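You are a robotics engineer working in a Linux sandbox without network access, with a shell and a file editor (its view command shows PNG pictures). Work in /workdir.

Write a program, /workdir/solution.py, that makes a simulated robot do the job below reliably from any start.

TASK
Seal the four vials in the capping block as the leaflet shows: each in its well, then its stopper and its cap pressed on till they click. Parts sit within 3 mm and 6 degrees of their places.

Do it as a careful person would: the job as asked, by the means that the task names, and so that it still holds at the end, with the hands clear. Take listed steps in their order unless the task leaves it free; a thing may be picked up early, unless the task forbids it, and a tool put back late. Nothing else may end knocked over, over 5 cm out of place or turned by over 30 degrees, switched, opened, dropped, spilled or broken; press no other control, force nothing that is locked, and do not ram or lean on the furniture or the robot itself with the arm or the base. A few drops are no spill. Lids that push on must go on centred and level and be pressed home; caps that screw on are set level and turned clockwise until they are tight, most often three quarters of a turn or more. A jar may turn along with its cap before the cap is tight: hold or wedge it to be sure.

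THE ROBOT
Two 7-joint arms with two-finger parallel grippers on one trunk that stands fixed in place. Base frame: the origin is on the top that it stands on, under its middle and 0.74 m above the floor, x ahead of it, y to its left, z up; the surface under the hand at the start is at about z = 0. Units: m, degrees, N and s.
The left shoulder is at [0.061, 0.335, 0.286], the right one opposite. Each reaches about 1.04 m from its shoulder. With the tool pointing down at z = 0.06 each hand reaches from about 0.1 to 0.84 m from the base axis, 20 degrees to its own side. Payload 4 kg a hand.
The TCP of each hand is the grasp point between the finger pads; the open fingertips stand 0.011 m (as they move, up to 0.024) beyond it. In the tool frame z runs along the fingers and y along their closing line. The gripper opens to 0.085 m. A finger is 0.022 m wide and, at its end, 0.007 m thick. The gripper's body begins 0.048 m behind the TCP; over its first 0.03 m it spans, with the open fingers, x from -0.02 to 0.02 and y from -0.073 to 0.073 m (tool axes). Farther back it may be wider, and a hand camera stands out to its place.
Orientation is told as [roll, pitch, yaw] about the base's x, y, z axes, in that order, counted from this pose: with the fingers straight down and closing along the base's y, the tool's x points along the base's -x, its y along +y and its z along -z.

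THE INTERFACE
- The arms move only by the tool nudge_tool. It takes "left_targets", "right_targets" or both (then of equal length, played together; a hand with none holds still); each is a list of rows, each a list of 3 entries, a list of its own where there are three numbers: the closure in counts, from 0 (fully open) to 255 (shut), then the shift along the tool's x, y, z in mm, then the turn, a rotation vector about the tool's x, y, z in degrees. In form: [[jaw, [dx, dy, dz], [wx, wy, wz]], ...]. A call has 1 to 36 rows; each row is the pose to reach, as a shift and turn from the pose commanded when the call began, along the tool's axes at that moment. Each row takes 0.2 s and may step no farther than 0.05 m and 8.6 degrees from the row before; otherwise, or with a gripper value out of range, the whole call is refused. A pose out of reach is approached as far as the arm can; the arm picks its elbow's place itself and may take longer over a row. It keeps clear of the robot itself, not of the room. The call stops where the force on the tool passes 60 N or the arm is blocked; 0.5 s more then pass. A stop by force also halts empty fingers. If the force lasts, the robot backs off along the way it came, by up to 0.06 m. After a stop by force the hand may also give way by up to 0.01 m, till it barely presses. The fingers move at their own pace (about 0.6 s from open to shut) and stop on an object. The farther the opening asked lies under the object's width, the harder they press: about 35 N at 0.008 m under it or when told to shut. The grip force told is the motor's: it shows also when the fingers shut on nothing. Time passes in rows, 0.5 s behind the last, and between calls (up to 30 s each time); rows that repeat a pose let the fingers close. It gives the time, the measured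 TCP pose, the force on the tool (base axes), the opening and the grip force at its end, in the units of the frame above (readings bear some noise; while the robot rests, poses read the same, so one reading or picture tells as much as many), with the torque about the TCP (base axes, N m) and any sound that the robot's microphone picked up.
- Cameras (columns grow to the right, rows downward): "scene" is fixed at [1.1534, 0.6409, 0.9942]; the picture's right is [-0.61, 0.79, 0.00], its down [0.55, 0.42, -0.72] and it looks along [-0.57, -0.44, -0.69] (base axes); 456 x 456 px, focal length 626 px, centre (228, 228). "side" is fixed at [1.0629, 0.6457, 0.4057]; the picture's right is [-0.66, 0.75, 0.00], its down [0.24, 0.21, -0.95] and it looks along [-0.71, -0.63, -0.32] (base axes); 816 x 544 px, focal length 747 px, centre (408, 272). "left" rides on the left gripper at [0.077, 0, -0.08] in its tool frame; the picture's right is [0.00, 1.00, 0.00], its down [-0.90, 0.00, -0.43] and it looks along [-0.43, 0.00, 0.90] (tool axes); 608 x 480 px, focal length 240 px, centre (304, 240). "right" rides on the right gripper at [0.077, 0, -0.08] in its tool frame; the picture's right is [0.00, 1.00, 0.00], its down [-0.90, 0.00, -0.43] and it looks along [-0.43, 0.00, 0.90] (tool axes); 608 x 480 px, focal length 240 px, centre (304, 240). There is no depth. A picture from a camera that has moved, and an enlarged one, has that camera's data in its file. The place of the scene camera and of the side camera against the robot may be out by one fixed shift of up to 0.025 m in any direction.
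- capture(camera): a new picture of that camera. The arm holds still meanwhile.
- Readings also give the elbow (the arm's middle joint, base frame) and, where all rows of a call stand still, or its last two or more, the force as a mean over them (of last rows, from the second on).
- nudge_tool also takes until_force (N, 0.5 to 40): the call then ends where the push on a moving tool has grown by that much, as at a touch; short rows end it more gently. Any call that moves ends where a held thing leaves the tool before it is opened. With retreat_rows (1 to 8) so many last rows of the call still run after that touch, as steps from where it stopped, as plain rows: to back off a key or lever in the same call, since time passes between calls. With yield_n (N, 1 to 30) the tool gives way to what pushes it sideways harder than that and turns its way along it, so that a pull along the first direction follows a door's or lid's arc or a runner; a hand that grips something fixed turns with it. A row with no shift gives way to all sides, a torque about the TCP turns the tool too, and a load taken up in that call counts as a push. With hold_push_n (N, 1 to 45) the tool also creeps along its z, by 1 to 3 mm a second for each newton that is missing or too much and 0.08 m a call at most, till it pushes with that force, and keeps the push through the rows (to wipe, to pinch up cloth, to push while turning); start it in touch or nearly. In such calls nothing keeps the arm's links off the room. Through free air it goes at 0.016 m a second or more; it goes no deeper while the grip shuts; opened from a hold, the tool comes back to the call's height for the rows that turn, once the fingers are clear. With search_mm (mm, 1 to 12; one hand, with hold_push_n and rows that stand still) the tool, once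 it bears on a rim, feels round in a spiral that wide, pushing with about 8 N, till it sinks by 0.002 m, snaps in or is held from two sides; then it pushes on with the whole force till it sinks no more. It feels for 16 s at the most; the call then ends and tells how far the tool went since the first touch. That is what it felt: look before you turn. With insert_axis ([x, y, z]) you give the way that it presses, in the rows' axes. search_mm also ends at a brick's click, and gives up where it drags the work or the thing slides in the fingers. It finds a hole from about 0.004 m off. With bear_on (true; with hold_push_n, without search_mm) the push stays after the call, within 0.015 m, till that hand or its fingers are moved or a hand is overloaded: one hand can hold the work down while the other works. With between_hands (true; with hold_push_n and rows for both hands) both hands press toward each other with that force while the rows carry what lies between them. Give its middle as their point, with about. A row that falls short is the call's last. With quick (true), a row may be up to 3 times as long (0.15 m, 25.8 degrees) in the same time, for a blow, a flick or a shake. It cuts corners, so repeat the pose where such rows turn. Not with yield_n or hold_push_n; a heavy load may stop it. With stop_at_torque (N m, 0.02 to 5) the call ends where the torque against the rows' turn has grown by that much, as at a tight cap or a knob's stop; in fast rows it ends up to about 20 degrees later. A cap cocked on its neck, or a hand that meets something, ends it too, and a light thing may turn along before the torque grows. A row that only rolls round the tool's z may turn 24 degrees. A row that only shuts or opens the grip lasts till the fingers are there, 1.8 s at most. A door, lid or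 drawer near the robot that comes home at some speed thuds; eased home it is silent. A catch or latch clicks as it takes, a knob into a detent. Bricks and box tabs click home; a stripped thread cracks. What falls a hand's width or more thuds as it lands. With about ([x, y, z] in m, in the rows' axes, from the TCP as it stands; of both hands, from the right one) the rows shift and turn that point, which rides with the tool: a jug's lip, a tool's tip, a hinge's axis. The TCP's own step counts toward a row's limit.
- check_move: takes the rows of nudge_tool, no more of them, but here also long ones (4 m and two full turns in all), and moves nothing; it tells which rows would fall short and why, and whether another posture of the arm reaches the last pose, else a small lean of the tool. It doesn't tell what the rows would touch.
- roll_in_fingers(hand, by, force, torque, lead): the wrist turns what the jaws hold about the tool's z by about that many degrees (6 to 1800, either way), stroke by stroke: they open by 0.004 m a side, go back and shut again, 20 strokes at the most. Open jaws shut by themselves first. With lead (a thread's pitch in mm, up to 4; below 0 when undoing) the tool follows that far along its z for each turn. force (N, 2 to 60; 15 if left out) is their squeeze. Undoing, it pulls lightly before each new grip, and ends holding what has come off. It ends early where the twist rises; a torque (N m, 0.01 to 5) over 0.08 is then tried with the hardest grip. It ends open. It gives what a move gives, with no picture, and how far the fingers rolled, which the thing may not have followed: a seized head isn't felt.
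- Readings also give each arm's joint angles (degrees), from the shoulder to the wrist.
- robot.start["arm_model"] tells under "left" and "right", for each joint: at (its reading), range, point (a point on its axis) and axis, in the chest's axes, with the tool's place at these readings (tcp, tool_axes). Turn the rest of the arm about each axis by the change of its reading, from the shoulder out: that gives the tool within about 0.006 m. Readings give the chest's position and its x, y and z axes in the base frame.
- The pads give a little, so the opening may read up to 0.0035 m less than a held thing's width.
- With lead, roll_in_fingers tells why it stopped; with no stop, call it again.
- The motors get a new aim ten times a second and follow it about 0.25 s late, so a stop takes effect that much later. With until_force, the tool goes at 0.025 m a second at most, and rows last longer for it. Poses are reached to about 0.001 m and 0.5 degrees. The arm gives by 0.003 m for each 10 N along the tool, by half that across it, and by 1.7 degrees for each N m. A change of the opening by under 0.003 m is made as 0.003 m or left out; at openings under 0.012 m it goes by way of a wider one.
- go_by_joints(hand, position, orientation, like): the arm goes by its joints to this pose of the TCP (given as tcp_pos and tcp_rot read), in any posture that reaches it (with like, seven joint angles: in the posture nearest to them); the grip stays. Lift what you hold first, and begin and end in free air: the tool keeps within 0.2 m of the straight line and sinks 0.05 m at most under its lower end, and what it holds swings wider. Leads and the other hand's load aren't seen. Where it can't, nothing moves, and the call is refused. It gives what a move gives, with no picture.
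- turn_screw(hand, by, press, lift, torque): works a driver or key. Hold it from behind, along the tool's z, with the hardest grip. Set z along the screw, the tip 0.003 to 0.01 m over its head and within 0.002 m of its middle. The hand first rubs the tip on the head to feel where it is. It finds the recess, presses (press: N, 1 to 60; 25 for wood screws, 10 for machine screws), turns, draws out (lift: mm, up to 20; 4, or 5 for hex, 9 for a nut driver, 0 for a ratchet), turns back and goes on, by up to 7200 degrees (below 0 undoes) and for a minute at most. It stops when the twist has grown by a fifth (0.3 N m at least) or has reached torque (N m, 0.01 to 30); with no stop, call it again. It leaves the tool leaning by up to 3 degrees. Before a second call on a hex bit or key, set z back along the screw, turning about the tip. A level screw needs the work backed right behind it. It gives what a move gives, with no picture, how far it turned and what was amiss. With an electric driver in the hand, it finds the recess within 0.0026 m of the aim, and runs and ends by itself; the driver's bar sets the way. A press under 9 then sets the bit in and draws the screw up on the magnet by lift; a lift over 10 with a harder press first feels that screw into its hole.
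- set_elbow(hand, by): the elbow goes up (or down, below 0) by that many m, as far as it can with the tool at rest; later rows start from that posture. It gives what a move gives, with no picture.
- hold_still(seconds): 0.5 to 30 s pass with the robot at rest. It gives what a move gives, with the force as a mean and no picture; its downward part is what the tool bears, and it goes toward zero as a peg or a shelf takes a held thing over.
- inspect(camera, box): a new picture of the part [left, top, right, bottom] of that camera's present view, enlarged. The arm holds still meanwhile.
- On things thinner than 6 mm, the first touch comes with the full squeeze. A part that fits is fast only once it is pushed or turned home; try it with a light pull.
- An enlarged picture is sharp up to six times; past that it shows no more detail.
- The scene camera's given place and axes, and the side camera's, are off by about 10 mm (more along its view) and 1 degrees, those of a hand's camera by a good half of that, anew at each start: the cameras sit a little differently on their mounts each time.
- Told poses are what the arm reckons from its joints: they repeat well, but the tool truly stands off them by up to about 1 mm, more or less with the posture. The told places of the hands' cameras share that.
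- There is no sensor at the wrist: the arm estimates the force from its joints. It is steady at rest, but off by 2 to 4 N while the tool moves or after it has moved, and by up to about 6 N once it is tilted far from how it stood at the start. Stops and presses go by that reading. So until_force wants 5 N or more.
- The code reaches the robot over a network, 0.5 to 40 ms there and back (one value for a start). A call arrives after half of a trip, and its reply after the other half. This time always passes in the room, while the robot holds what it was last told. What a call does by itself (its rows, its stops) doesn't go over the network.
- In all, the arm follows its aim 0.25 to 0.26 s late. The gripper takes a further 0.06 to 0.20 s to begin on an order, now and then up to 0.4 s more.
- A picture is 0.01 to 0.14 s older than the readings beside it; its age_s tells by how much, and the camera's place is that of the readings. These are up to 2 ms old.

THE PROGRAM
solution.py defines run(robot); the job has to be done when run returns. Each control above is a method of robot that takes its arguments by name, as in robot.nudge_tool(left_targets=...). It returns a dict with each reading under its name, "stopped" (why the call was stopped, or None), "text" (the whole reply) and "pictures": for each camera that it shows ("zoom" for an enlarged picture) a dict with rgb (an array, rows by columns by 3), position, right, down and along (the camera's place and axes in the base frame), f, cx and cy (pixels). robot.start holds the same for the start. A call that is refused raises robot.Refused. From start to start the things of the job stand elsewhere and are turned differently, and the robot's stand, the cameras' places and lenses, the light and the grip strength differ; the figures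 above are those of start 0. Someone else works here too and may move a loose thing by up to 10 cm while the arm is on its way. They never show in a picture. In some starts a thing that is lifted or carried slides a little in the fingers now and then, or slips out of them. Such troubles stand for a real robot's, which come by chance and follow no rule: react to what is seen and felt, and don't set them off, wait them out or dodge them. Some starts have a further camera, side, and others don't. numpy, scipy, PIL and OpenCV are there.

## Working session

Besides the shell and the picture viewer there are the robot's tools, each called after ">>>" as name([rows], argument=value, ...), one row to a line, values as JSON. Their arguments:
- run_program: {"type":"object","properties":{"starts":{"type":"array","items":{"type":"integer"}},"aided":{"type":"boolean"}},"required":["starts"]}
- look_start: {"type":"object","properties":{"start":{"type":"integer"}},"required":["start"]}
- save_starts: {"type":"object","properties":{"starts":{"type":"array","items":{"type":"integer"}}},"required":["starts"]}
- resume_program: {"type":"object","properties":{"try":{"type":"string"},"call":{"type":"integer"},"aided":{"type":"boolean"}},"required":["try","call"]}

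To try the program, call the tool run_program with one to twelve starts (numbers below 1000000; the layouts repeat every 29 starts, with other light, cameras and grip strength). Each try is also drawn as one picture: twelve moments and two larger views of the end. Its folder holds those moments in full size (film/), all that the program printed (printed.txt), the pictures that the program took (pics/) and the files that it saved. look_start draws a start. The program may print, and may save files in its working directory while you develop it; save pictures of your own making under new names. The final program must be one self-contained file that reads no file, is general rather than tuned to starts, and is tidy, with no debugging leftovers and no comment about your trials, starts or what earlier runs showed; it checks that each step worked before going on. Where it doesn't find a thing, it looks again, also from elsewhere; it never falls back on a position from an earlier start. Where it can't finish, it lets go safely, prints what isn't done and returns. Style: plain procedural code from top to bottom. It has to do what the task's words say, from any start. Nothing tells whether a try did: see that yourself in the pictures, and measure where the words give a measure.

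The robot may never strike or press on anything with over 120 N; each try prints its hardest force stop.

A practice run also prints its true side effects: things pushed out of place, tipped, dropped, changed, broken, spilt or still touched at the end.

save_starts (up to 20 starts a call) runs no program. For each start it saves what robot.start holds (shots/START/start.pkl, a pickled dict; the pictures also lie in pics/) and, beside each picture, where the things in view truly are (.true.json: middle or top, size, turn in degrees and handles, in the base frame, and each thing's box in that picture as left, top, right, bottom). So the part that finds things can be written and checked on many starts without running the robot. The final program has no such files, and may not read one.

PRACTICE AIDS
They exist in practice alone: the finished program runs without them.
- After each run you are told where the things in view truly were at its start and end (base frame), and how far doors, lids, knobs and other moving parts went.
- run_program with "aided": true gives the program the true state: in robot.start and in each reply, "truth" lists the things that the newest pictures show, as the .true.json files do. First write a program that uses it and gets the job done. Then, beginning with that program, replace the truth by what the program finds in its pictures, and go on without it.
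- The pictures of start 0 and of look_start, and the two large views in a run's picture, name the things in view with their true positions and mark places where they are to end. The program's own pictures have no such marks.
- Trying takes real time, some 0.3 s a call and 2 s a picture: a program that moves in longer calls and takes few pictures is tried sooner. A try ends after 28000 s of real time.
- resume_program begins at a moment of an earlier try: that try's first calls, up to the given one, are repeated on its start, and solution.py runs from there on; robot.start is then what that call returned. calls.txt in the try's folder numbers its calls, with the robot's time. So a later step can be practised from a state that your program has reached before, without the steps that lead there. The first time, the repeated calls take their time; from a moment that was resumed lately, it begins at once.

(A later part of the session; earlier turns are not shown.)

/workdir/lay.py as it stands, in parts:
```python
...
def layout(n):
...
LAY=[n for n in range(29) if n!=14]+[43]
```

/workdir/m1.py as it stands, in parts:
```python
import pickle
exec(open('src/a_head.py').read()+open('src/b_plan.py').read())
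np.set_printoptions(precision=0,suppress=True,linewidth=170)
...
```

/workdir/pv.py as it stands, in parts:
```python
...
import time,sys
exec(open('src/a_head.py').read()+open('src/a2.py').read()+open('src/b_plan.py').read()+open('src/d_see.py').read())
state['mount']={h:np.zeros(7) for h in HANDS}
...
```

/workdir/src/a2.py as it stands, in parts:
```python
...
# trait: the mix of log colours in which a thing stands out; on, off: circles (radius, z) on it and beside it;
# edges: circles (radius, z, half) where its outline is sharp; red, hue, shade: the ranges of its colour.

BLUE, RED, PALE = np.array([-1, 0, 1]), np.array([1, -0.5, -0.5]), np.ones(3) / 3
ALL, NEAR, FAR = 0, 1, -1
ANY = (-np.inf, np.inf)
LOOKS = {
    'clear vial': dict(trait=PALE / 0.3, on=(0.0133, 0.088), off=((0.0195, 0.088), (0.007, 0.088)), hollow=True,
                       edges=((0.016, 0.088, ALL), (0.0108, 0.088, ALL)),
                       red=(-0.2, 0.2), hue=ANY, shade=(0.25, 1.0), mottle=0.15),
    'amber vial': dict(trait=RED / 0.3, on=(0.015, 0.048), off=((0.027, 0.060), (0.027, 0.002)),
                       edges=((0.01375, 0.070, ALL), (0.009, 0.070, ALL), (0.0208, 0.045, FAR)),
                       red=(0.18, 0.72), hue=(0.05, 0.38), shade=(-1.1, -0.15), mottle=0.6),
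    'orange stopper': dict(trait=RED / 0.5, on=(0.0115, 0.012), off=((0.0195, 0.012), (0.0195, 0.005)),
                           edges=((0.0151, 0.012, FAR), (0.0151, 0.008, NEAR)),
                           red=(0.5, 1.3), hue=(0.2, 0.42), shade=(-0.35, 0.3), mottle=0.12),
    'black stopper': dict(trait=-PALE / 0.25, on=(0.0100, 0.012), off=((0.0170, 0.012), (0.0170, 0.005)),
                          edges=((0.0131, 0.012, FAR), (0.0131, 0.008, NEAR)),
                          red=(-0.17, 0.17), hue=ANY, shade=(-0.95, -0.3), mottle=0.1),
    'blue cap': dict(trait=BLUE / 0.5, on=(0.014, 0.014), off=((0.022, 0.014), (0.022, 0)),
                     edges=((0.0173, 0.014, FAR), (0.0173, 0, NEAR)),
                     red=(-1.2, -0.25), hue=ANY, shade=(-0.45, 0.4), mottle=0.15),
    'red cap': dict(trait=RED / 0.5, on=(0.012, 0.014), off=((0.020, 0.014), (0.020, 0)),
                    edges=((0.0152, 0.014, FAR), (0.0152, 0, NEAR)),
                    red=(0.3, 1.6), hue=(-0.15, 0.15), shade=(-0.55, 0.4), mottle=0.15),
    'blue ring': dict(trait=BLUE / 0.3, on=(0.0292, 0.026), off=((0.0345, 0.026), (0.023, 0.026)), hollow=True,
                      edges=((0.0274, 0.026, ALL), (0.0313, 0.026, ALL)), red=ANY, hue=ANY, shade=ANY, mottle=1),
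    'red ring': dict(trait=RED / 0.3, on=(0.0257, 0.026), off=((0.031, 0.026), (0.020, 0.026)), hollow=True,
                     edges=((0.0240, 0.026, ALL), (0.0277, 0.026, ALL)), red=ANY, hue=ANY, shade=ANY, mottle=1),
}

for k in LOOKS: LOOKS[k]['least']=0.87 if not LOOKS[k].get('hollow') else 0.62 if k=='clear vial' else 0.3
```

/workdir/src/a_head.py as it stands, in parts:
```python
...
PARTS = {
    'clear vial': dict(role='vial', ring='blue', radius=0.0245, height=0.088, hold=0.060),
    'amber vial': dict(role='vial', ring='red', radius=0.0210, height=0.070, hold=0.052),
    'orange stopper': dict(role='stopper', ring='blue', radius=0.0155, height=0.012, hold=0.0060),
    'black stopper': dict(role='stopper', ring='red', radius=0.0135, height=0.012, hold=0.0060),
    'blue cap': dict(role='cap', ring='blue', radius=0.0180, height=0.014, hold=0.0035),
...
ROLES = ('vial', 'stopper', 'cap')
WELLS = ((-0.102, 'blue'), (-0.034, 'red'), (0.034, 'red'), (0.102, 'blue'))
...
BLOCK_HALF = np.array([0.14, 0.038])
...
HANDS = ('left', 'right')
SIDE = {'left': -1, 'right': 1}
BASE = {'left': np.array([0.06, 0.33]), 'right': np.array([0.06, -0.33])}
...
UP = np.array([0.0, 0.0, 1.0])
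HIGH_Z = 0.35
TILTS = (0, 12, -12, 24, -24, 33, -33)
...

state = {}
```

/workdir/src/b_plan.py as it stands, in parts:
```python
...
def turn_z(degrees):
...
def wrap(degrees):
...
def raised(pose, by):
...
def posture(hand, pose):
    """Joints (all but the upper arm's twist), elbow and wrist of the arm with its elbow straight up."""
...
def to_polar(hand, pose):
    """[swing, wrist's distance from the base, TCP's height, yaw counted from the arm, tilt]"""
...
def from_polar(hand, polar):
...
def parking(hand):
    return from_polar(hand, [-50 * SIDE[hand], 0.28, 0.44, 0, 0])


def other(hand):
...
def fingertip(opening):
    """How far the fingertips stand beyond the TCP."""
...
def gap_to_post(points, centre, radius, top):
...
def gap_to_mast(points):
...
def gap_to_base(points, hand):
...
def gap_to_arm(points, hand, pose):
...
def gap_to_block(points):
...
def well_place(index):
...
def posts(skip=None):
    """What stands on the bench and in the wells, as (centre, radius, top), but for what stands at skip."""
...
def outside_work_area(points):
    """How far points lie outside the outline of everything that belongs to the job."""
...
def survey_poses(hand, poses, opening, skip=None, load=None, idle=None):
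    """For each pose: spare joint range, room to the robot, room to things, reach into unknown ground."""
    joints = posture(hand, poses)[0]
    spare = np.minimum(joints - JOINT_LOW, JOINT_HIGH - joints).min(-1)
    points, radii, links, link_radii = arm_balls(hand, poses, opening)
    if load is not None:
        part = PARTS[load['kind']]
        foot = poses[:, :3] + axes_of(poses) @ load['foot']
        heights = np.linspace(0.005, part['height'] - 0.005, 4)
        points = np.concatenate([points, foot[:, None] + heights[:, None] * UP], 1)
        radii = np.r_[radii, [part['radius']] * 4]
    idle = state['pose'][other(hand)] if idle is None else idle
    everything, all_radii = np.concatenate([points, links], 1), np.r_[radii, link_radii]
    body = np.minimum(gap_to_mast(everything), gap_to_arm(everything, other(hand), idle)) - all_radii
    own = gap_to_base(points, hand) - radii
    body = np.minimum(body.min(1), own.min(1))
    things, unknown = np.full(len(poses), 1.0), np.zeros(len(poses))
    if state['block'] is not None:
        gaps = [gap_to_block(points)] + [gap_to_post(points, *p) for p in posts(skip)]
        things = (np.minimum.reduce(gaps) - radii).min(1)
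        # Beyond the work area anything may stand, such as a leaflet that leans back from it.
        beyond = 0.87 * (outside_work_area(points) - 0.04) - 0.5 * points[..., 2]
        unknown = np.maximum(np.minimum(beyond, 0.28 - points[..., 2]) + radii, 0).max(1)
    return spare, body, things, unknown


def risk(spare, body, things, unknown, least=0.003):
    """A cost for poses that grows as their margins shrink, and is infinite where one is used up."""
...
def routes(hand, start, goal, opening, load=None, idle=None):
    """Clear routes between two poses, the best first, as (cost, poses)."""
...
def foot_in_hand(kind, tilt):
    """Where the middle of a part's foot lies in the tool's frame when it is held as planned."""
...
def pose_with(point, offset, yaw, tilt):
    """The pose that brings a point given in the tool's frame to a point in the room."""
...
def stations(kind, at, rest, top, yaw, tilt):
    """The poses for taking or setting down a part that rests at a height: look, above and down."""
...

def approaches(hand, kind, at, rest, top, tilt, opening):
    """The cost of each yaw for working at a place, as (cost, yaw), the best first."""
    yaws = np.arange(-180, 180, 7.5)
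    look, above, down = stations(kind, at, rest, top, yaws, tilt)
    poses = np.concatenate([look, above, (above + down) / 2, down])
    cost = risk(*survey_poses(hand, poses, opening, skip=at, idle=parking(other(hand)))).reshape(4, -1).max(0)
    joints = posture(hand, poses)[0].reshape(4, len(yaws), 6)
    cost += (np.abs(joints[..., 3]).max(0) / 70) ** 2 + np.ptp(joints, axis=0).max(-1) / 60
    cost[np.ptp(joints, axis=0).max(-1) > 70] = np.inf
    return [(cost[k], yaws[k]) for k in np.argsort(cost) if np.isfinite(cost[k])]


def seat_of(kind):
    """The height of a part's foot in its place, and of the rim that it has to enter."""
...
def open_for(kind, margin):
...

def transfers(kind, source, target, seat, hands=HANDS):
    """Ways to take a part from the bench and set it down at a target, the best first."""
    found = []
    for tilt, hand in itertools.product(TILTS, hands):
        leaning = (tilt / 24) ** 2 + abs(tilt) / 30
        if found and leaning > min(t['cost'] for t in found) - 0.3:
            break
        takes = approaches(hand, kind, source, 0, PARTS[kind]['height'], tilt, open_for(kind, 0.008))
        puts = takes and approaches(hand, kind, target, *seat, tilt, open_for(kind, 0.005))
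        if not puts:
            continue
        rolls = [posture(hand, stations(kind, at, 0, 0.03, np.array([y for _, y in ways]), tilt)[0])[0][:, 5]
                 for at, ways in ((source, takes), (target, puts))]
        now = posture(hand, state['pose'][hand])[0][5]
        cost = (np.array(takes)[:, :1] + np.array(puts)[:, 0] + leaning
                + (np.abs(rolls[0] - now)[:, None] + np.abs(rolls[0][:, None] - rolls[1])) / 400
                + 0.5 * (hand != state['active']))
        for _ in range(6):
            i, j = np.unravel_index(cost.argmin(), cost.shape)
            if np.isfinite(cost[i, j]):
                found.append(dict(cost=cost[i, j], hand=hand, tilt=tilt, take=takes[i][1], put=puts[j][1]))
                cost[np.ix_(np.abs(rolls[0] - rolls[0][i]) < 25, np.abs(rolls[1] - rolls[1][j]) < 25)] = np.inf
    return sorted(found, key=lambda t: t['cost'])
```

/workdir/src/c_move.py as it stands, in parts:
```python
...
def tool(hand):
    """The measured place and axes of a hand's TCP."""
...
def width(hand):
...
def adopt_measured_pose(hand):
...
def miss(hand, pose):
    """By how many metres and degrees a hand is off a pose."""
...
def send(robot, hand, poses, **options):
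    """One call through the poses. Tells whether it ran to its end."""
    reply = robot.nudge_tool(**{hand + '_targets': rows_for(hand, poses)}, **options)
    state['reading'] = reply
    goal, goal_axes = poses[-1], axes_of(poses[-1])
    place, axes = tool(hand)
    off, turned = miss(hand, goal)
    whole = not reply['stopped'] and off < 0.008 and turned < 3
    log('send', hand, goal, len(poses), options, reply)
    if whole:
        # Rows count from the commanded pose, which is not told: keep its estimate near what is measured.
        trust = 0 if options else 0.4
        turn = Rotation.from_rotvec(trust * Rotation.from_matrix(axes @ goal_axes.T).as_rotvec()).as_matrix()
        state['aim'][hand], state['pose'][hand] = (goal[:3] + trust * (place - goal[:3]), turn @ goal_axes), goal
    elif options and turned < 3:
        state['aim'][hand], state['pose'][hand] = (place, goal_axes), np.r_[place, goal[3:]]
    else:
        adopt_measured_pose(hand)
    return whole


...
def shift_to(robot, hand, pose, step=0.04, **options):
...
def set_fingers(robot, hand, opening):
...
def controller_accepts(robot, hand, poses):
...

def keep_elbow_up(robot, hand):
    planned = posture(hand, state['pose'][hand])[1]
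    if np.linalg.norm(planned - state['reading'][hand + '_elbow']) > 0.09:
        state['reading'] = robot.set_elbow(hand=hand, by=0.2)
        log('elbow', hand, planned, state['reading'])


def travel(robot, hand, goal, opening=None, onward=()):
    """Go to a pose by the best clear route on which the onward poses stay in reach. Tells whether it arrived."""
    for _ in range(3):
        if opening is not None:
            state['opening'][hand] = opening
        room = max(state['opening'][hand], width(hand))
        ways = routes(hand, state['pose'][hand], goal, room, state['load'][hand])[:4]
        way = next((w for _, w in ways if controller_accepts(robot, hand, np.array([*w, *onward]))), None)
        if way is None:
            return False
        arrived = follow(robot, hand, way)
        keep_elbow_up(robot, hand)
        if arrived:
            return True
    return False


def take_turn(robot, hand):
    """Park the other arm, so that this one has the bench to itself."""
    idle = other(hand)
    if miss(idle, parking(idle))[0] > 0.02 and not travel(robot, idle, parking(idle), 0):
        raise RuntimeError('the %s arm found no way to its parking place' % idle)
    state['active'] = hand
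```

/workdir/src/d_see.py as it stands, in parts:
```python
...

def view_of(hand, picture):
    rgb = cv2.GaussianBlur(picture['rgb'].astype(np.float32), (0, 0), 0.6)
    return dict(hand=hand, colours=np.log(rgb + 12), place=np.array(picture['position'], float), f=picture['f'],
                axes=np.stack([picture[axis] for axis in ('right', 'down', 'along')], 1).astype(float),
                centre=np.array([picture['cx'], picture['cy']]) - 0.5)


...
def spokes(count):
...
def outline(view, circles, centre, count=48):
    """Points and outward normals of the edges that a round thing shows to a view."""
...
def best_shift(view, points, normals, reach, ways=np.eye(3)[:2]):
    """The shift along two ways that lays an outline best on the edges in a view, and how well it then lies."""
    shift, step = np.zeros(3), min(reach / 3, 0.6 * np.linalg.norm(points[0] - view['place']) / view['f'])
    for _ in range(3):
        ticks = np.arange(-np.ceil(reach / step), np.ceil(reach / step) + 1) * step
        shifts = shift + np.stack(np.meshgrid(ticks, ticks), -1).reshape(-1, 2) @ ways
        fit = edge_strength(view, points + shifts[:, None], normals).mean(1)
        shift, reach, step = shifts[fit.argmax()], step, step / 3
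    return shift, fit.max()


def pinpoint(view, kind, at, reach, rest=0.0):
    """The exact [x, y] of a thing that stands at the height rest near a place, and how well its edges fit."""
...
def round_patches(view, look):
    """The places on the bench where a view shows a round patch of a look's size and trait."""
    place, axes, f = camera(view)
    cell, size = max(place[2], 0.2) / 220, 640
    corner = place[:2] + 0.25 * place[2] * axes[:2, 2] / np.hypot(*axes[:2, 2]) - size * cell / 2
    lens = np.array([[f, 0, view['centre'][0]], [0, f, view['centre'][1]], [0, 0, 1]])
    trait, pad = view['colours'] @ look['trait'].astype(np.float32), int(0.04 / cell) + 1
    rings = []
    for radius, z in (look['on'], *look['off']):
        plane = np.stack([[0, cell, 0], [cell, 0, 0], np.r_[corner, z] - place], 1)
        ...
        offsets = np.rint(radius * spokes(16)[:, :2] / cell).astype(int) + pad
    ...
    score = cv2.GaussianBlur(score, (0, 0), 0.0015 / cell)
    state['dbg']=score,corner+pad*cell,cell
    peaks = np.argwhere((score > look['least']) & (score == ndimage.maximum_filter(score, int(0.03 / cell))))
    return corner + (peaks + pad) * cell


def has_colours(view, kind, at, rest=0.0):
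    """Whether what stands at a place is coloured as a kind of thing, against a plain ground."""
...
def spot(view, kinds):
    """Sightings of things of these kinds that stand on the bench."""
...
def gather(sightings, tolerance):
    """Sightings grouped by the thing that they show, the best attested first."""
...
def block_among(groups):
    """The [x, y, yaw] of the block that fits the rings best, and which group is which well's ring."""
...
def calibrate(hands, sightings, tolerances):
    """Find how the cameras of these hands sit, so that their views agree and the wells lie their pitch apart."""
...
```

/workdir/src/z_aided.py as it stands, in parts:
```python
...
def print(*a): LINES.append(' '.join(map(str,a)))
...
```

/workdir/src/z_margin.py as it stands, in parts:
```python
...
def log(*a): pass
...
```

```bash
cd /workdir && python3 - <<'E'
s=open('src/d_see.py').read()
s=s.replace("    state['dbg']=score,corner+pad*cell,cell\n","")
s=s.replace("""def view_of(hand, picture):
    rgb""","""def snapshot(robot, hand):
    picture = robot.capture(camera=hand)['pictures'][hand]
    log('shot', hand, picture)
    return view_of(hand, picture)


def view_of(hand, picture):
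    rgb""")
open('src/d_see.py','w').write(s)
s=open('src/a2.py').read()
s=s[:s.index("\nfor k in LOOKS")]
s=s.replace("red=(-0.2, 0.2), hue=ANY, shade=(0.25, 1.0), mottle=0.15","least=0.62, red=(-0.2, 0.2), hue=ANY, shade=(0.25, 1.0), mottle=0.15")
for a in ("red=(0.18","red=(0.5, 1.3)","red=(-0.17","red=(-1.2","red=(0.3, 1.6)"): s=s.replace(a,"least=0.86, "+a)
s=s.replace("ALL)), red=ANY","ALL)),\n                      least=0.35, red=ANY").replace("0.0277, 0.026, ALL)),\n ","0.0277, 0.026, ALL)),\n")
s=s.replace("# edges: circles (radius, z, half) where its outline is sharp; red, hue, shade: the ranges of its colour.","# least: the share of such a circle that has to stand out; edges: circles (radius, z, half) where its outline\n# is sharp; red, hue, shade, mottle: the bounds of its colour.")
s+="RING_KINDS = ('blue ring', 'red ring')\n"
open('src/a2.py','w').write(s)

s=open('src/b_plan.py').read()
s=s.replace("[-50 * SIDE[hand], 0.28, 0.44, 0, 0]","[-50 * SIDE[hand], 0.40, 0.44, 0, 0]")
s=s.replace("gap_to_arm(everything, other(hand), idle)) - all_radii","gap_to_arm(everything, other(hand), idle) - 0.006) - all_radii")
s=s[:s.index("def transfers(")]
s+='''def transfers(part, target, well=None):
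    """Ways to take a part from the bench and set it down in a well or on the bench, the best first."""
    kind, found = part['kind'], []
    on_bench = (0, PARTS[kind]['height'])
    seat = on_bench if well is None else seat_of(kind)
    for tilt, hand in itertools.product(TILTS if well is None else TILTS[:5], HANDS):
        leaning = ((tilt / 24) ** 2 + abs(tilt) / 30) * (0.5 if well is None else 1)
        if found and leaning > min(t['cost'] for t in found) + 0.5:
            break
        takes = (hand, tilt) not in part['barred'] and approaches(hand, kind, part['at'], *on_bench, tilt, 0.008)
        puts = takes and approaches(hand, kind, target, *seat, tilt, 0.005)
        if not puts:
            continue
        rolls = [posture(hand, stations(kind, at, 0, 0.03, np.array([y for _, y in ways]), tilt)[0])[0][:, 5]
                 for at, ways in ((part['at'], takes), (target, puts))]
        now = posture(hand, state['pose'][hand])[0][5]
        cost = (np.array(takes)[:, :1] + np.array(puts)[:, 0] + leaning
                + (np.abs(rolls[0] - now)[:, None] + np.abs(rolls[0][:, None] - rolls[1])) / 400
                + 0.5 * (hand != state['active']))
        for _ in range(5):
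            i, j = np.unravel_index(cost.argmin(), cost.shape)
            if np.isfinite(cost[i, j]):
                found.append(dict(cost=cost[i, j], part=part, target=target, well=well, seat=seat,
                                  hand=hand, tilt=tilt, take=takes[i][1], put=puts[j][1]))
                cost[np.ix_(np.abs(rolls[0] - rolls[0][i]) < 25, np.abs(rolls[1] - rolls[1][j]) < 25)] = np.inf
    return sorted(found, key=lambda t: t['cost'])


def stage_of(kind):
    return ROLES.index(PARTS[kind]['role'])


def deliveries(part):
    """Ways to bring a part straight to a well that waits for it, the best first."""
    wells = [index for index, (_, ring) in enumerate(WELLS)
             if ring == PARTS[part['kind']]['ring'] and state['done'][index] == stage_of(part['kind'])]
    return sorted((t for well in wells for t in transfers(part, well_place(well), well)), key=lambda t: t['cost'])


def cost_in_its_turn(part, at):
    """What it would cost to deliver a part from a place once its turn has come and the block is full."""
    stage, now = stage_of(part['kind']), dict(parts=state['parts'], done=state['done'], active=state['active'])
    moved = dict(part, at=at, barred=part['barred'] if at is part['at'] else set())
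    state.update(parts=[p for p in now['parts'] if p is not part and stage_of(p['kind']) > stage], active=None)
    costs = []
    for well, (_, ring) in enumerate(WELLS):
        if ring == PARTS[part['kind']]['ring'] and now['done'][well] <= stage:
            state['done'] = [stage if index == well else stage + 1 for index in range(4)]
            costs.append(min([t['cost'] for t in transfers(moved, well_place(well), well)], default=np.inf))
    state.update(now)
    return max(costs)


def free_spots(kind):
    """Places in the work area where the bench was seen bare and nothing stands near, the nearest to the block first."""
    grid = np.mgrid[-0.1:0.8:0.04, -0.8:0.8:0.04, 0:1].reshape(3, -1).T
    room = np.minimum.reduce([gap_to_block(grid) - 0.07, gap_to_mast(grid) - 0.09, -0.01 - outside_work_area(grid),
                              *(gap_to_base(grid, hand) - 0.08 for hand in HANDS),
                              *(gap_to_post(grid, *p) - 0.035 - PARTS[kind]['radius'] for p in posts())])
    patch = np.concatenate([radius * spokes(12) for radius in (0.008, 0.02, 0.032, 0.044)])
    bare = [at[:2] for at in grid[room > 0]
            if sum(in_sight(view, at + patch).all() and np.ptp(sample(view, at + patch) @ PALE) < 0.35
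                   for view in state['overview']) >= 2]
    return sorted(bare, key=lambda at: np.hypot(*(at - state['block'][:2])))


def relays(part):
    """Ways to move a part to a free spot from which it can be delivered, the best first."""
    found, tried = [], []
    for at in free_spots(part['kind']):
        if all(np.hypot(*(at - before)) > 0.07 for before in tried):
            tried.append(at)
            ways = transfers(part, at)
            onward = cost_in_its_turn(part, at) if ways else np.inf
            found += [dict(t, cost=t['cost'] + onward) for t in ways if np.isfinite(onward)]
    return sorted(found, key=lambda t: t['cost'])


def carries(plan):
    """The stations of a transfer, and the clear routes between them."""
    part, kind, now = plan['part'], plan['part']['kind'], state['parts']
    take = stations(kind, part['at'], 0, PARTS[kind]['height'], plan['take'], plan['tilt'])
    put = stations(kind, plan['target'], *plan['seat'], plan['put'], plan['tilt'])
    state['parts'] = [p for p in now if p is not part]
    ways = routes(plan['hand'], take[1], put[0], open_for(kind, 0), dict(kind=kind, foot=foot_in_hand(kind, plan['tilt'])),
                  parking(other(plan['hand'])))
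    state['parts'] = now
    return take, put, [way for _, way in ways]
'''
s=s.replace('''def approaches(hand, kind, at, rest, top, tilt, opening):''','''def approaches(hand, kind, at, rest, top, tilt, margin):''').replace("survey_poses(hand, poses, opening, skip=at, idle=parking(other(hand)))).reshape(4, -1).max(0)","survey_poses(hand, poses, open_for(kind, margin), skip=at, idle=parking(other(hand))))\n    cost = cost.reshape(4, -1).max(0)")
open('src/b_plan.py','w').write(s)
E
cat > t9.py <<'E'
import time,sys
exec(''.join(open('src/%s.py'%f).read() for f in('a_head','a2','b_plan','d_see')))
from lay import *
np.set_printoptions(precision=2,suppress=True,linewidth=170)
in_sight=lambda v,p: np.ones(len(p),bool)
sample=lambda v,p: p*0
def setup(n):
    parts,block,leaf=layout(n)
    for p in parts: p['barred']=set()
    state.update(parts=parts,block=block,done=[0]*4,pose={h:parking(h) for h in HANDS},active=None,overview=[0,0])
    cor=[block[:2]+turn_z(block[2])[:2,:2]@(BLOCK_HALF*[a,b]) for a in(-1,1) for b in(-1,1)]
    state['area']=ConvexHull([p['at'] for p in parts]+cor+[[0,0]]).equations
if __name__=='__main__':
  for n in [int(a) for a in sys.argv[1:]] or LAY:
    setup(n); t0=time.time(); out=[]; cs=[]
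    for p in state['parts']:
        c=cost_in_its_turn(p,p['at']); cs.append(c)
        if c>4.5:
            R=relays(p); out.append('%s%s %.1f'%(p['kind'],p['at'],c)+(' relay %.1f %s%d to %s'%(R[0]['cost'],R[0]['hand'][0],R[0]['tilt'],R[0]['target']) if R else ' NO RELAY'))
    print(n,'%.0fs'%(time.time()-t0),'block',state['block'],'min %.1f med %.1f'%(min(cs),np.median(cs)),'spots',len(free_spots('clear vial')),''.join('\n     '+o for o in out),flush=True)
E
(python3 t9.py 0 1 2 3 4 5 6 7 8 9 10 11 12 13 43 > v/o1.txt 2>&1 & python3 t9.py 15 16 17 18 19 20 21 22 23 24 25 26 27 28 > v/o2.txt 2>&1; wait); cat v/o1.txt v/o2.txt
```

```text
0 4s block [   0.38    0.1  -180.  ] min 0.7 med 1.0 spots 10 
1 4s block [   0.36    0.1  -178.  ] min 0.8 med 0.8 spots 12 
2 8s block [ 0.14  0.03 80.  ] min 0.9 med 1.5 spots 14 
     clear vial[0.05 0.43] inf relay 5.4 l-33 to [0.34 0.04]
3 4s block [   0.34    0.13 -179.  ] min 0.8 med 0.9 spots 7 
4 19s block [ 0.   -0.56 85.  ] min 1.7 med 2.9 spots 18 
     black stopper[ 0.15 -0.26] inf relay 3.6 l-12 to [ 0.1  -0.12]
     clear vial[-0.02 -0.23] 4.6 relay 6.3 l24 to [ 0.22 -0.2 ]
     amber vial[ 0.19 -0.39] 6.6 relay 5.2 l-12 to [ 0.14 -0.16]
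5 4s block [  0.18   0.03 -99.  ] min 0.8 med 0.9 spots 4 
6 3s block [  0.43   0.22 144.  ] min 0.7 med 0.8 spots 13 
7 4s block [  0.17   0.   -94.  ] min 0.8 med 1.2 spots 0 
     amber vial[0.04 0.24] 5.2 relay 5.6 r-24 to [0.06 0.16]
8 4s block [  0.2   -0.12 -90.  ] min 0.8 med 1.1 spots 8 
9 5s block [  0.19   0.07 -98.  ] min 0.8 med 1.2 spots 4 
     amber vial[0.15 0.43] 4.6 relay 4.0 l-33 to [0.3 0. ]
10 4s block [  0.2  -0.  -89. ] min 0.8 med 1.4 spots 1 
11 4s block [  0.19  -0.13 -89.  ] min 0.8 med 1.2 spots 4 
12 4s block [   0.18    0.11 -138.  ] min 1.0 med 1.5 spots 8 
13 4s block [  0.21  -0.05 -90.  ] min 0.8 med 1.1 spots 6 
43 4s block [  0.15   0.12 -90.  ] min 0.8 med 2.0 spots 7 
15 5s block [  0.23  -0.41 -83.  ] min 1.7 med 2.7 spots 8 
16 4s block [   0.36    0.17 -152.  ] min 0.7 med 0.9 spots 2 
17 4s block [   0.4     0.08 -175.  ] min 0.7 med 0.8 spots 6 
18 4s block [  0.21   0.03 -90.  ] min 0.8 med 1.0 spots 2 
19 5s block [  0.21   0.04 -92.  ] min 0.8 med 1.3 spots 0 
     orange stopper[0.08 0.02] 5.2 relay 5.3 r-24 to [0.3  0.24]
20 15s block [  0.24  -0.43 -90.  ] min 1.5 med 2.3 spots 9 
     orange stopper[ 0.16 -0.34] inf relay 4.7 l-24 to [ 0.22 -0.2 ]
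     red cap[ 0.14 -0.42] 6.3 relay 4.7 r-33 to [ 0.18 -0.68]
     amber vial[ 0.09 -0.24] 4.8 relay 6.6 l-24 to [ 0.22 -0.2 ]
21 4s block [  0.22  -0.03 -86.  ] min 0.8 med 0.9 spots 18 
22 4s block [  0.2   -0.03 -90.  ] min 0.8 med 1.3 spots 5 
23 6s block [  0.2   -0.01 -97.  ] min 0.8 med 1.4 spots 5 
     amber vial[0.07 0.23] 4.7 relay 4.9 r-24 to [ 0.22 -0.24]
24 4s block [   0.38    0.11 -178.  ] min 0.7 med 0.9 spots 8 
25 12s block [  0.21  -0.42 -87.  ] min 1.7 med 2.9 spots 12 
     black stopper[-0.03 -0.32] inf relay 8.1 r-33 to [ 0.34 -0.4 ]
     orange stopper[ 0.08 -0.42] inf relay 5.0 r-33 to [ 0.34 -0.4 ]
26 4s block [  0.2   -0.03 -90.  ] min 0.8 med 1.0 spots 0 
27 4s block [   0.38    0.1  -180.  ] min 0.7 med 0.8 spots 6 
28 5s block [  0.13   0.11 100.  ] min 0.8 med 1.8 spots 5 
     clear vial[0.1  0.42] inf relay 6.2 l-33 to [ 0.3  -0.16]
```

```bash
cd /workdir && cat > src/e_job.py <<'E'


# ---------------------------------------------------------------- finding things

def missing_kinds():
    """The kinds of which fewer parts are known on the bench than the wells still need."""
    kinds = []
    for kind, part in PARTS.items():
        needed = sum(ring == part['ring'] and done <= stage_of(kind) for (_, ring), done in zip(WELLS, state['done']))
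        known = sum(thing['kind'] == kind for thing in state['parts'] + [*filter(None, state['load'].values())])
        kinds += [kind] * (needed - known)
    return kinds


def add_part(kind, at):
    state['parts'].append(dict(kind=kind, at=at, barred=set(), cost=None))
    state['ground'].append(at)
    state['area'] = ConvexHull(state['ground']).equations


def remove_part(part):
    state['parts'] = [p for p in state['parts'] if p is not part]


def take_stock(sightings):
    """Enter the block and the missing parts where several views agree on them. Tells whether all is known."""
    groups = [g for g in gather(sightings, 0.008) if len(g['seen']) > 1]
    block, wells = block_among(groups)
    if len(wells) > 2:
        if state['block'] is not None:
            block[2] = state['block'][2] + wrap(2 * (block[2] - state['block'][2])) / 2
        state['block'], state['block lost'] = block, False
        state['ground'] += [block[:2] + turn_z(block[2])[:2, :2] @ (BLOCK_HALF * corner)
                            for corner in itertools.product((-1, 1), repeat=2)]
        state['area'] = ConvexHull(state['ground']).equations
    if state['block lost']:
        return False
    for group in groups:
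        apart = all(np.hypot(*(group['at'] - p['at'])) > 0.028 for p in state['parts'])
        if group['kind'] in missing_kinds() and apart and gap_to_block(np.r_[group['at'], 0]) > 0.008:
            add_part(group['kind'], group['at'])
    log('stock', state['block'], [(p['kind'], p['at']) for p in state['parts']], missing_kinds())
    return not missing_kinds()


def turned_views(robot, hand, swing, out, z=HIGH_Z):
    """Views from one place over the bench, with the hand turned all the way round."""
    sense = 1 if to_polar(hand, state['pose'][hand])[3] > 0 else -1
    for turn in sense * np.arange(150, -151, -60):
        if travel(robot, hand, from_polar(hand, [swing, out, z, turn, 0]), None if state['load'][hand] else 0):
            yield snapshot(robot, hand)


def lookouts(stops, near):
    """The stops of both hands as (hand, swing, distance), the nearest to a place first."""
    found = [(hand, swing * SIDE[hand], out) for hand in HANDS for swing, out in stops]
    return sorted(found, key=lambda s: np.hypot(*(from_polar(s[0], [*s[1:], 0, 0, 0])[:2] - near)))


def survey(robot):
    """Find the block and the twelve parts, and learn from the same views how the cameras sit."""
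    for hand in HANDS:
        shift_to(robot, hand, raised(state['pose'][hand], max(HIGH_Z - state['pose'][hand][2], 0.001)))
    for hand in 2 * sorted(HANDS, key=lambda h: -SIDE[h] * state['pose'][h][1]):
        turn = 150 if to_polar(hand, state['pose'][hand])[3] > 0 else -150
        travel(robot, hand, from_polar(hand, [FIRST_STOP[0] * SIDE[hand], FIRST_STOP[1], HIGH_Z, turn, 0]), 0)
    state['overview'] = [view for hand in HANDS for view in turned_views(robot, hand, FIRST_STOP[0] * SIDE[hand], FIRST_STOP[1])]
    sightings = [s for view in state['overview'] for s in spot(view, LOOKS)]
    calibrate(HANDS, sightings, (0.035, 0.015, 0.008))
    centre = np.median([g['at'] for g in gather(sightings, 0.008) if len(g['seen']) > 1] or [[0.3, 0]], 0)
    for hand, swing, out in lookouts(OTHER_STOPS, centre):
        if take_stock(sightings):
            break
        take_turn(robot, hand)
        views = list(turned_views(robot, hand, swing, out))
        state['overview'] += views
        sightings += [s for view in views for s in spot(view, LOOKS)]
        calibrate(HANDS, sightings, (0.025, 0.012, 0.008))
        state.update(parts=[], ground=[np.zeros(2)], block=None)
        state['block lost'] = True
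    else:
        if not take_stock(sightings):
            raise Stuck('not found: ' + ', '.join(missing_kinds() if state['block'] is not None else ['the block']))
    for hand in sorted(HANDS, key=lambda h: -np.hypot(*(BASE[h] - state['block'][:2]))):
        tune_camera(robot, hand, sightings)


def tune_camera(robot, hand, sightings):
    """Refine a camera's mount from four close views of the block, each with the hand turned another way."""
    take_turn(robot, hand)
    sense = 1 if to_polar(hand, state['pose'][hand])[3] > 0 else -1
    places = [well_place(index) for index in range(4)] + [p['at'] for p in state['parts']]
    close = []
    for index, turn in enumerate(sense * np.array([135, 45, -45, -135])):
        polar = [[*to_polar(hand, np.r_[at, 0, 0, 0])[:2], z, turn + more, 0]
                 for at in places for z in (0.16, 0.21) for more in (-20, 0, 20)]
        poses = from_polar(hand, polar)
        cost = (risk(*survey_poses(hand, poses, 0), least=0.02) + 5 * poses[:, 2]
                + 8 * np.linalg.norm(poses[:, :2] - well_place((1, 0, 3, 2)[index]), axis=1))
        if np.isfinite(cost.min()) and travel(robot, hand, poses[cost.argmin()], 0):
            close += spot(snapshot(robot, hand), LOOKS)
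    if close:
        calibrate((hand,), sightings + close, (0.012, 0.005))
    log('mount', hand, len(close), state['mount'][hand])


def search(robot, hand, near):
    """Look again for whatever has gone from its place: first from above that place, then from elsewhere."""
    swing, out = to_polar(hand, np.r_[near, 0, 0, 0])[:2]
    stops = [(hand, swing, np.clip(out, 0.3, 0.55)), *lookouts((FIRST_STOP, *OTHER_STOPS), near)]
    sightings = []
    for looker, swing, out in stops:
        if state['load'][other(looker)]:
            continue
        take_turn(robot, looker)
        for view in turned_views(robot, looker, swing, out):
            sightings += spot(view, {*missing_kinds(), *(RING_KINDS if state['block lost'] else ())})
            if take_stock(sightings):
                return
    raise Stuck('not found again: ' + ', '.join(['the block'] if state['block lost'] else missing_kinds()))


def find_well(view, well):
    """The middle of a well as a close view shows it, or None if the block is not where it was."""
    shifts, weights = [], []
    for group in gather(spot(view, RING_KINDS), 0.005):
        for index, (offset, ring) in enumerate(WELLS):
            if group['kind'] == ring + ' ring' and np.hypot(*(group['at'] - well_place(index))) < 0.005:
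                shifts.append(group['at'] - well_place(index))
                weights.append((0.05 / (0.05 + abs(offset - WELLS[well][0]))) ** 2)
    log('rings', np.array(shifts) * 1000, np.array(weights))
    return well_place(well) + np.average(shifts, 0, weights) if shifts else None


def find_top(view, well, near):
    """The middle of the uppermost part in a well, or None if the view does not show that part there."""
    ring, stage = WELLS[well][1], state['done'][well] - 1
    kind = next(k for k, part in PARTS.items() if part['ring'] == ring and stage_of(k) == stage)
    at, fit = pinpoint(view, kind, near, 0.003, seat_of(kind)[0] - (0.001 if stage else 0))
    log('top', kind, (at - near) * 1000, fit)
    return at if fit > 0.4 and np.hypot(*(at - near)) < 0.0025 else None


# ---------------------------------------------------------------- taking and placing

def holds(hand):
    load = state['load'][hand]
    return load is not None and abs(width(hand) - open_for(load['kind'], 0)) < 0.004


def place_in_hand(view, hand):
    """By how much the held part seems to lie off its place in the hand, along the tool's x and y."""
    load, (place, axes) = state['load'][hand], tool(hand)
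    ways = np.array([np.cross(UP, axes[:, 1]), axes[:, 1]]) * [[np.sign(-axes[2, 2])], [1]]
    shift, fit = best_shift(view, *outline(view, LOOKS[load['kind']]['edges'], place + axes @ load['foot']), 0.008, ways)
    log('inhand', hand, ways @ shift * 1000, fit)
    return ways @ shift


def pick(robot, plan, poses):
    """From the look pose, take the part and lift it. Tells whether the hand now holds it."""
    hand, part, kind = plan['hand'], plan['part'], plan['part']['kind']
    others = [p['at'] for p in state['parts'] if p is not part]
    seen = [g['at'] for g in gather(spot(snapshot(robot, hand), [kind]), 0.005)
            if all(np.hypot(*(g['at'] - at)) > 0.02 for at in others) and gap_to_block(np.r_[g['at'], 0]) > 0.008]
    at = min(seen, key=lambda a: np.hypot(*(a - part['at'])), default=None)
    log('pick', kind, part['at'], at)
    if at is None or np.hypot(*(at - part['at'])) > 0.008:
        remove_part(part)
        return False
    part['at'] = at
    shift_to(robot, hand, stations(kind, at, 0, PARTS[kind]['height'], plan['take'], plan['tilt'])[1])
    view = snapshot(robot, hand)
    again, fit = pinpoint(view, kind, at, 0.003)
    log('again', (again - at) * 1000, fit, has_colours(view, kind, again))
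    remove_part(part)
    if fit < 0.3 or np.hypot(*(again - at)) > 0.0025:
        return False
    _, above, down = stations(kind, at, 0, PARTS[kind]['height'], plan['take'], plan['tilt'])
    shift_to(robot, hand, down, 0.006, until_force=12)
    if miss(hand, down)[0] < 0.003:
        set_fingers(robot, hand, open_for(kind, -0.004))
        place, axes = tool(hand)
        state['load'][hand] = dict(kind=kind, foot=(np.r_[at, 0] - place) @ axes * [1, 0, 1])
    if holds(hand):
        state['load'][hand]['seems'] = place_in_hand(snapshot(robot, hand), hand)
        shift_to(robot, hand, above, 0.012)
    if not holds(hand):
        let_go(robot, hand, kind, above)
    return holds(hand)


def let_go(robot, hand, kind, clear):
    """Open the fingers and rise straight to the height of a clear pose."""
    state['load'][hand] = None
    set_fingers(robot, hand, max(open_for(kind, 0.005), width(hand)))
    shift_to(robot, hand, raised(state['pose'][hand], max(clear[2] - state['pose'][hand][2], 0.001)), 0.02)


def lower(robot, hand, at, seat):
    """Lower the held part till it bears. Tells how far its foot then is above the seat's floor."""
    foot, (yaw, tilt) = state['load'][hand]['foot'], state['pose'][hand][3:]
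    down = pose_with(np.r_[at, seat[0]], foot, yaw, tilt)
    shift_to(robot, hand, raised(down, seat[1] - seat[0] + 0.008))
    if holds(hand):
        shift_to(robot, hand, raised(down, -0.0015), 0.004, until_force=7)
    place, axes = tool(hand)
    log('lower', hand, ((place + axes @ foot)[2] - seat[0]) * 1000)
    return (place + axes @ foot)[2] - seat[0]


def carry(robot, plan, at, seat):
    """Bring the held part to the look pose over a place, at the planned yaw or else another."""
    hand, kind = plan['hand'], state['load'][plan['hand']]['kind']
    ways = approaches(hand, kind, at, *seat, plan['tilt'], 0.005)
    planned = [yaw for _, yaw in ways if abs(wrap(yaw - plan['put'])) < 1]
    for yaw in planned + [yaw for _, yaw in ways[::3][:5]]:
        look, above, down = stations(kind, at, *seat, yaw, plan['tilt'])
        if travel(robot, hand, look, None, (above, down)) or not holds(hand):
            return holds(hand)
    return False


def set_on_bench(robot, plan, at):
    """Set the held part down on the bench. Tells whether it stands there."""
    hand, kind = plan['hand'], state['load'][plan['hand']]['kind']
    if not carry(robot, plan, at, (0, PARTS[kind]['height'])):
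        return False
    look = state['pose'][hand]
    lower(robot, hand, at, (0, 0.01))
    if not holds(hand):
        return False
    let_go(robot, hand, kind, look)
    add_part(kind, at)
    return True


def set_in_well(robot, plan):
    """Set the held part in its place in a well and let go of it. Tells whether it sits there."""
    hand, well, seat = plan['hand'], plan['well'], plan['seat']
    load = state['load'][hand]
    for _ in range(4):
        if not carry(robot, plan, well_place(well), seat):
            return False
        look, view = state['pose'][hand], snapshot(robot, hand)
        at = find_well(view, well)
        if at is None:
            state['block lost'] = True
            search(robot, hand, state['block'][:2])
            continue
        state['block'][:2] += at - well_place(well)
        top = find_top(view, well, at) if state['done'][well] else None
        at = at if top is None else top
        seems = place_in_hand(view, hand)
        if np.hypot(*(seems - load['seems'])) > 0.0025:
            log('SLID', seems - load['seems'])
        height = lower(robot, hand, at, seat)
        if not holds(hand):
            return False
        if height < 0.003:
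            state['clicks'] = 0
            let_go(robot, hand, load['kind'], look)
            plan['target'] = at
            return True
        shift_to(robot, hand, look, 0.02)
    return False


def press(robot, plan):
    """Press a stopper or a cap home with the shut fingertips. Tells whether it clicked."""
    hand, kind = plan['hand'], plan['part']['kind']
    look, top = state['pose'][hand], plan['seat'][0] + PARTS[kind]['height']
    tip = np.array([-0.011 * np.sign(plan['tilt']), 0, fingertip(0)])
    touch = pose_with(np.r_[plan['target'], top], tip, *look[3:])
    set_fingers(robot, hand, 0)
    for force in (26, 34, 40):
        shift_to(robot, hand, raised(touch, 0.005))
        shift_to(robot, hand, raised(touch, -0.03), 0.003, until_force=force)
        log('pressed', hand, (state['pose'][hand][2] - touch[2]) * 1000, state['clicks'])
        if state['clicks']:
            break
    shift_to(robot, hand, look, 0.02)
    return state['clicks'] > 0


def perform(robot, plan):
    """Carry out one transfer. Tells whether it got as far as the part, so that the plans have to be made anew."""
    hand, part, well = plan['hand'], plan['part'], plan['well']
    take, put, ways = carries(plan)
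    if not ways:
        return False
    log('plan', part['kind'], part['at'], well, hand, plan['tilt'], plan['take'], plan['put'], plan['cost'], plan['target'])
    take_turn(robot, hand)
    if not travel(robot, hand, take[0], open_for(part['kind'], 0.008), take[1:]):
        return False
    if not any(controller_accepts(robot, hand, np.array([take[0], *way, *put])) for way in ways[:3]):
        return False
    if not pick(robot, plan, take):
        search(robot, hand, part['at'])
    elif set_on_bench(robot, plan, plan['target']) if well is None else set_in_well(robot, plan):
        if well is not None:
            state['done'][well] += 1
            if stage_of(part['kind']) and not press(robot, plan):
                state['done'][well] -= 1
                raise Stuck('the %s did not click' % part['kind'])
            find_top(snapshot(robot, hand), well, plan['target'])
    elif holds(hand) and set_on_bench(robot, dict(plan, put=plan['take']), part['at']):
        state['parts'][-1]['barred'] = part['barred'] | {(hand, plan['tilt'])}
    elif holds(hand):
        raise Stuck('no way to set the %s down' % part['kind'])
    else:
        place = tool(hand)[0]
        let_go(robot, hand, part['kind'], raised(state['pose'][hand], 0.03))
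        search(robot, hand, place[:2])
    return True


def plans():
    """All that could be done next, the most pressing first: awkward parts are moved while there is room."""
    for part in state['parts']:
        if part['cost'] is None:
            part['cost'] = cost_in_its_turn(part, part['at'])
        if part['cost'] > 4.5:
            yield from [t for t in relays(part) if t['cost'] < part['cost']][:8]
    due = [part for part in state['parts'] if stage_of(part['kind']) == min(state['done'])]
    yield from sorted((t for part in due for t in deliveries(part)), key=lambda t: t['cost'])[:40]
    yield from sorted((t for part in due for t in relays(part)), key=lambda t: t['cost'])[:40]


def withdraw(robot):
    """Set down whatever is still held, and take both hands clear."""
    for hand in HANDS:
        if holds(hand):
            kind, start = state['load'][hand]['kind'], state['pose'][hand]
            shift_to(robot, hand, raised(start, -start[2]), 0.005, until_force=7)
            let_go(robot, hand, kind, start)
        state['load'][hand] = None
    for hand in sorted(HANDS, key=lambda h: h != state['active']):
        if miss(hand, parking(hand))[0] > 0.02:
            travel(robot, hand, parking(hand))


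def run(robot):
    state.update(reading=robot.start, aim={}, pose={}, active=None, clicks=0, opening=dict.fromkeys(HANDS, 0.085),
                 load=dict.fromkeys(HANDS), mount=dict.fromkeys(HANDS, np.zeros(7)),
                 block=None, parts=[], done=[0] * 4, ground=[np.zeros(2)])
    state['block lost'] = True
    for hand in HANDS:
        adopt_measured_pose(hand)
    try:
        survey(robot)
        for _ in range(40):
            if min(state['done']) == len(ROLES):
                break
            if not any(perform(robot, plan) for plan in plans()):
                raise Stuck('no way to bring a %s to its well' % ROLES[min(state['done'])])
    except (Stuck, robot.Refused) as trouble:
        print('Stopped:', trouble)
    withdraw(robot)
    for number, done in enumerate(state['done'], 1):
        if done < len(ROLES):
            print('Not done in well %d: %s' % (number, ', '.join(ROLES[done:])))
    if min(state['done']) == len(ROLES):
        print('All four vials are sealed.')
E
python3 - <<'E'
s=open('/workdir/src/a_head.py').read()
s=s.replace("state = {}\n","""FIRST_STOP = (22, 0.31)
OTHER_STOPS = ((-45, 0.33), (-100, 0.30), (62, 0.30), (-150, 0.30), (20, 0.55))

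state = {}


class Stuck(Exception):
    \"\"\"The job cannot go on.\"\"\"
""")
open('/workdir/src/a_head.py','w').write(s)
s=open('/workdir/src/c_move.py').read()
s=s.replace("""    state['reading'] = reply
    goal,""","""    state['reading'] = reply
    state['clicks'] += 'snap' in str(reply.get('heard'))
    goal,""")
s=s.replace("raise RuntimeError(","raise Stuck(")
s=s.replace("""        keep_elbow_up(robot, hand)
        if arrived:
            return True
""","""        if state['load'][hand] and not holds(hand):
            return False
        keep_elbow_up(robot, hand)
        if arrived:
            return True
""")
s=s.replace("""    for _ in range(3):
        if opening is not None:
            state['opening'][hand] = opening
""","""    if opening is not None:
        state['opening'][hand] = opening
    for _ in range(3):
""")
open('/workdir/src/c_move.py','w').write(s)
E
cat > src/y_log.py <<'E'


import pickle,traceback,time
NAME={'large clear vial':'clear vial','small amber vial':'amber vial','orange vial stopper':'orange stopper','black vial stopper':'black stopper','blue vial cap':'blue cap','red vial cap':'red cap'}
REC=[]; LINES=[]; TRUTH=[None]
np.set_printoptions(precision=3,suppress=True,linewidth=250)
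def fmt(x):
    if isinstance(x,(float,np.floating)): return '%.2f'%x
    if isinstance(x,(list,tuple)): return '['+' '.join(fmt(y) for y in x)+']'
    if isinstance(x,np.ndarray): return np.array2string(x,precision=3 if x.size and np.abs(x).max()<1 else 2).replace('\n','')
    return str(x)
def log(kind,*a):
    if kind=='send':
        hand,pose,n,opt,r=a; p,ax=tool(hand); q=posture(hand,pose)
        LINES.append('%6.1f %s n%d %s -> %s err %s F%s w%.4f g%.0f elb%.3f %s %s'%(r['time_s'],hand[0],n,opt or '',pose.round(3),((p-pose[:3])*1000).round(1),r[hand+'_contact_force'],r[hand+'_grip_width'],r[hand+'_gripper_force'],np.linalg.norm(q[1]-r[hand+'_elbow']),r['stopped'] or '',r.get('heard') or ''))
    elif kind=='check':
        if 'fall short' in a[1]: LINES.append('   check '+a[1][a[1].find('('):][:120])
    elif kind=='elbow': LINES.append('   elbow '+fmt([a[1],a[2][a[0]+'_elbow']]))
    elif kind=='shot':
        h=a[0]; LINES.append('   shot %d'%len(REC))
        REC.append(dict(hand=h,tool=tool(h),width=width(h),truth=TRUTH[0],pos=a[1]['position'],poses=dict(state['pose']),done=list(state['done']),mount=dict(state['mount']),load=state['load'][h] and dict(state['load'][h]),block=None if state['block'] is None else state['block'].copy(),parts=[(p['kind'],p['at']) for p in state['parts']]))
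    else:
        s=''
        if kind=='inhand' and TRUTH[0]:
            L=state['load'][a[0]]; pl,ax=tool(a[0]); c=[t for t in TRUTH[0] if NAME.get(t['name'])==L['kind']]
            if c:
                t=min(c,key=lambda t:np.linalg.norm(t['centre']-pl)); s=' TRUE %s tilt %s'%((((t['centre']-PARTS[L['kind']]['height']/2*UP-pl)@ax-L['foot'])*1000).round(1),t['tilt'])
        if kind=='stock': a=(a[0],len(a[1]),a[2])+((a[1],) if len(a[1])==12 else ())
        LINES.append('  %s %s%s'%(kind.upper(),' '.join(fmt(x) for x in a),s))
_run=run
class Spy:
    def __init__(s,r): s.r=r
    def __getattr__(s,n): return getattr(s.r,n)
    def capture(s,**k):
        x=s.r.capture(**k); TRUTH[0]=x.get('truth'); return x
def run(robot):
    t0=time.process_time()
    try: _run(Spy(robot))
    except Exception:
        LINES.append(traceback.format_exc()); print(traceback.format_exc()[-700:])
    finally:
        LINES.append('cpu %.0f'%(time.process_time()-t0))
        pickle.dump(REC,open('rec.pkl','wb')); open('log.txt','w').write('\n'.join(LINES))
E
cat > build.sh <<'E'
#!/bin/bash
cd /workdir
cat src/a_head.py src/a2.py src/b_plan.py src/c_move.py src/d_see.py src/e_job.py > v/full.py
if [ "$1" = final ]; then grep -v -E "^\s*log\(" v/full.py > solution.py; else cat v/full.py src/y_log.py > solution.py; fi
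python3 -c "import ast;ast.parse(open('solution.py').read())" && wc -l solution.py
E
chmod +x build.sh; ./build.sh
```

```text
1208 solution.py
```

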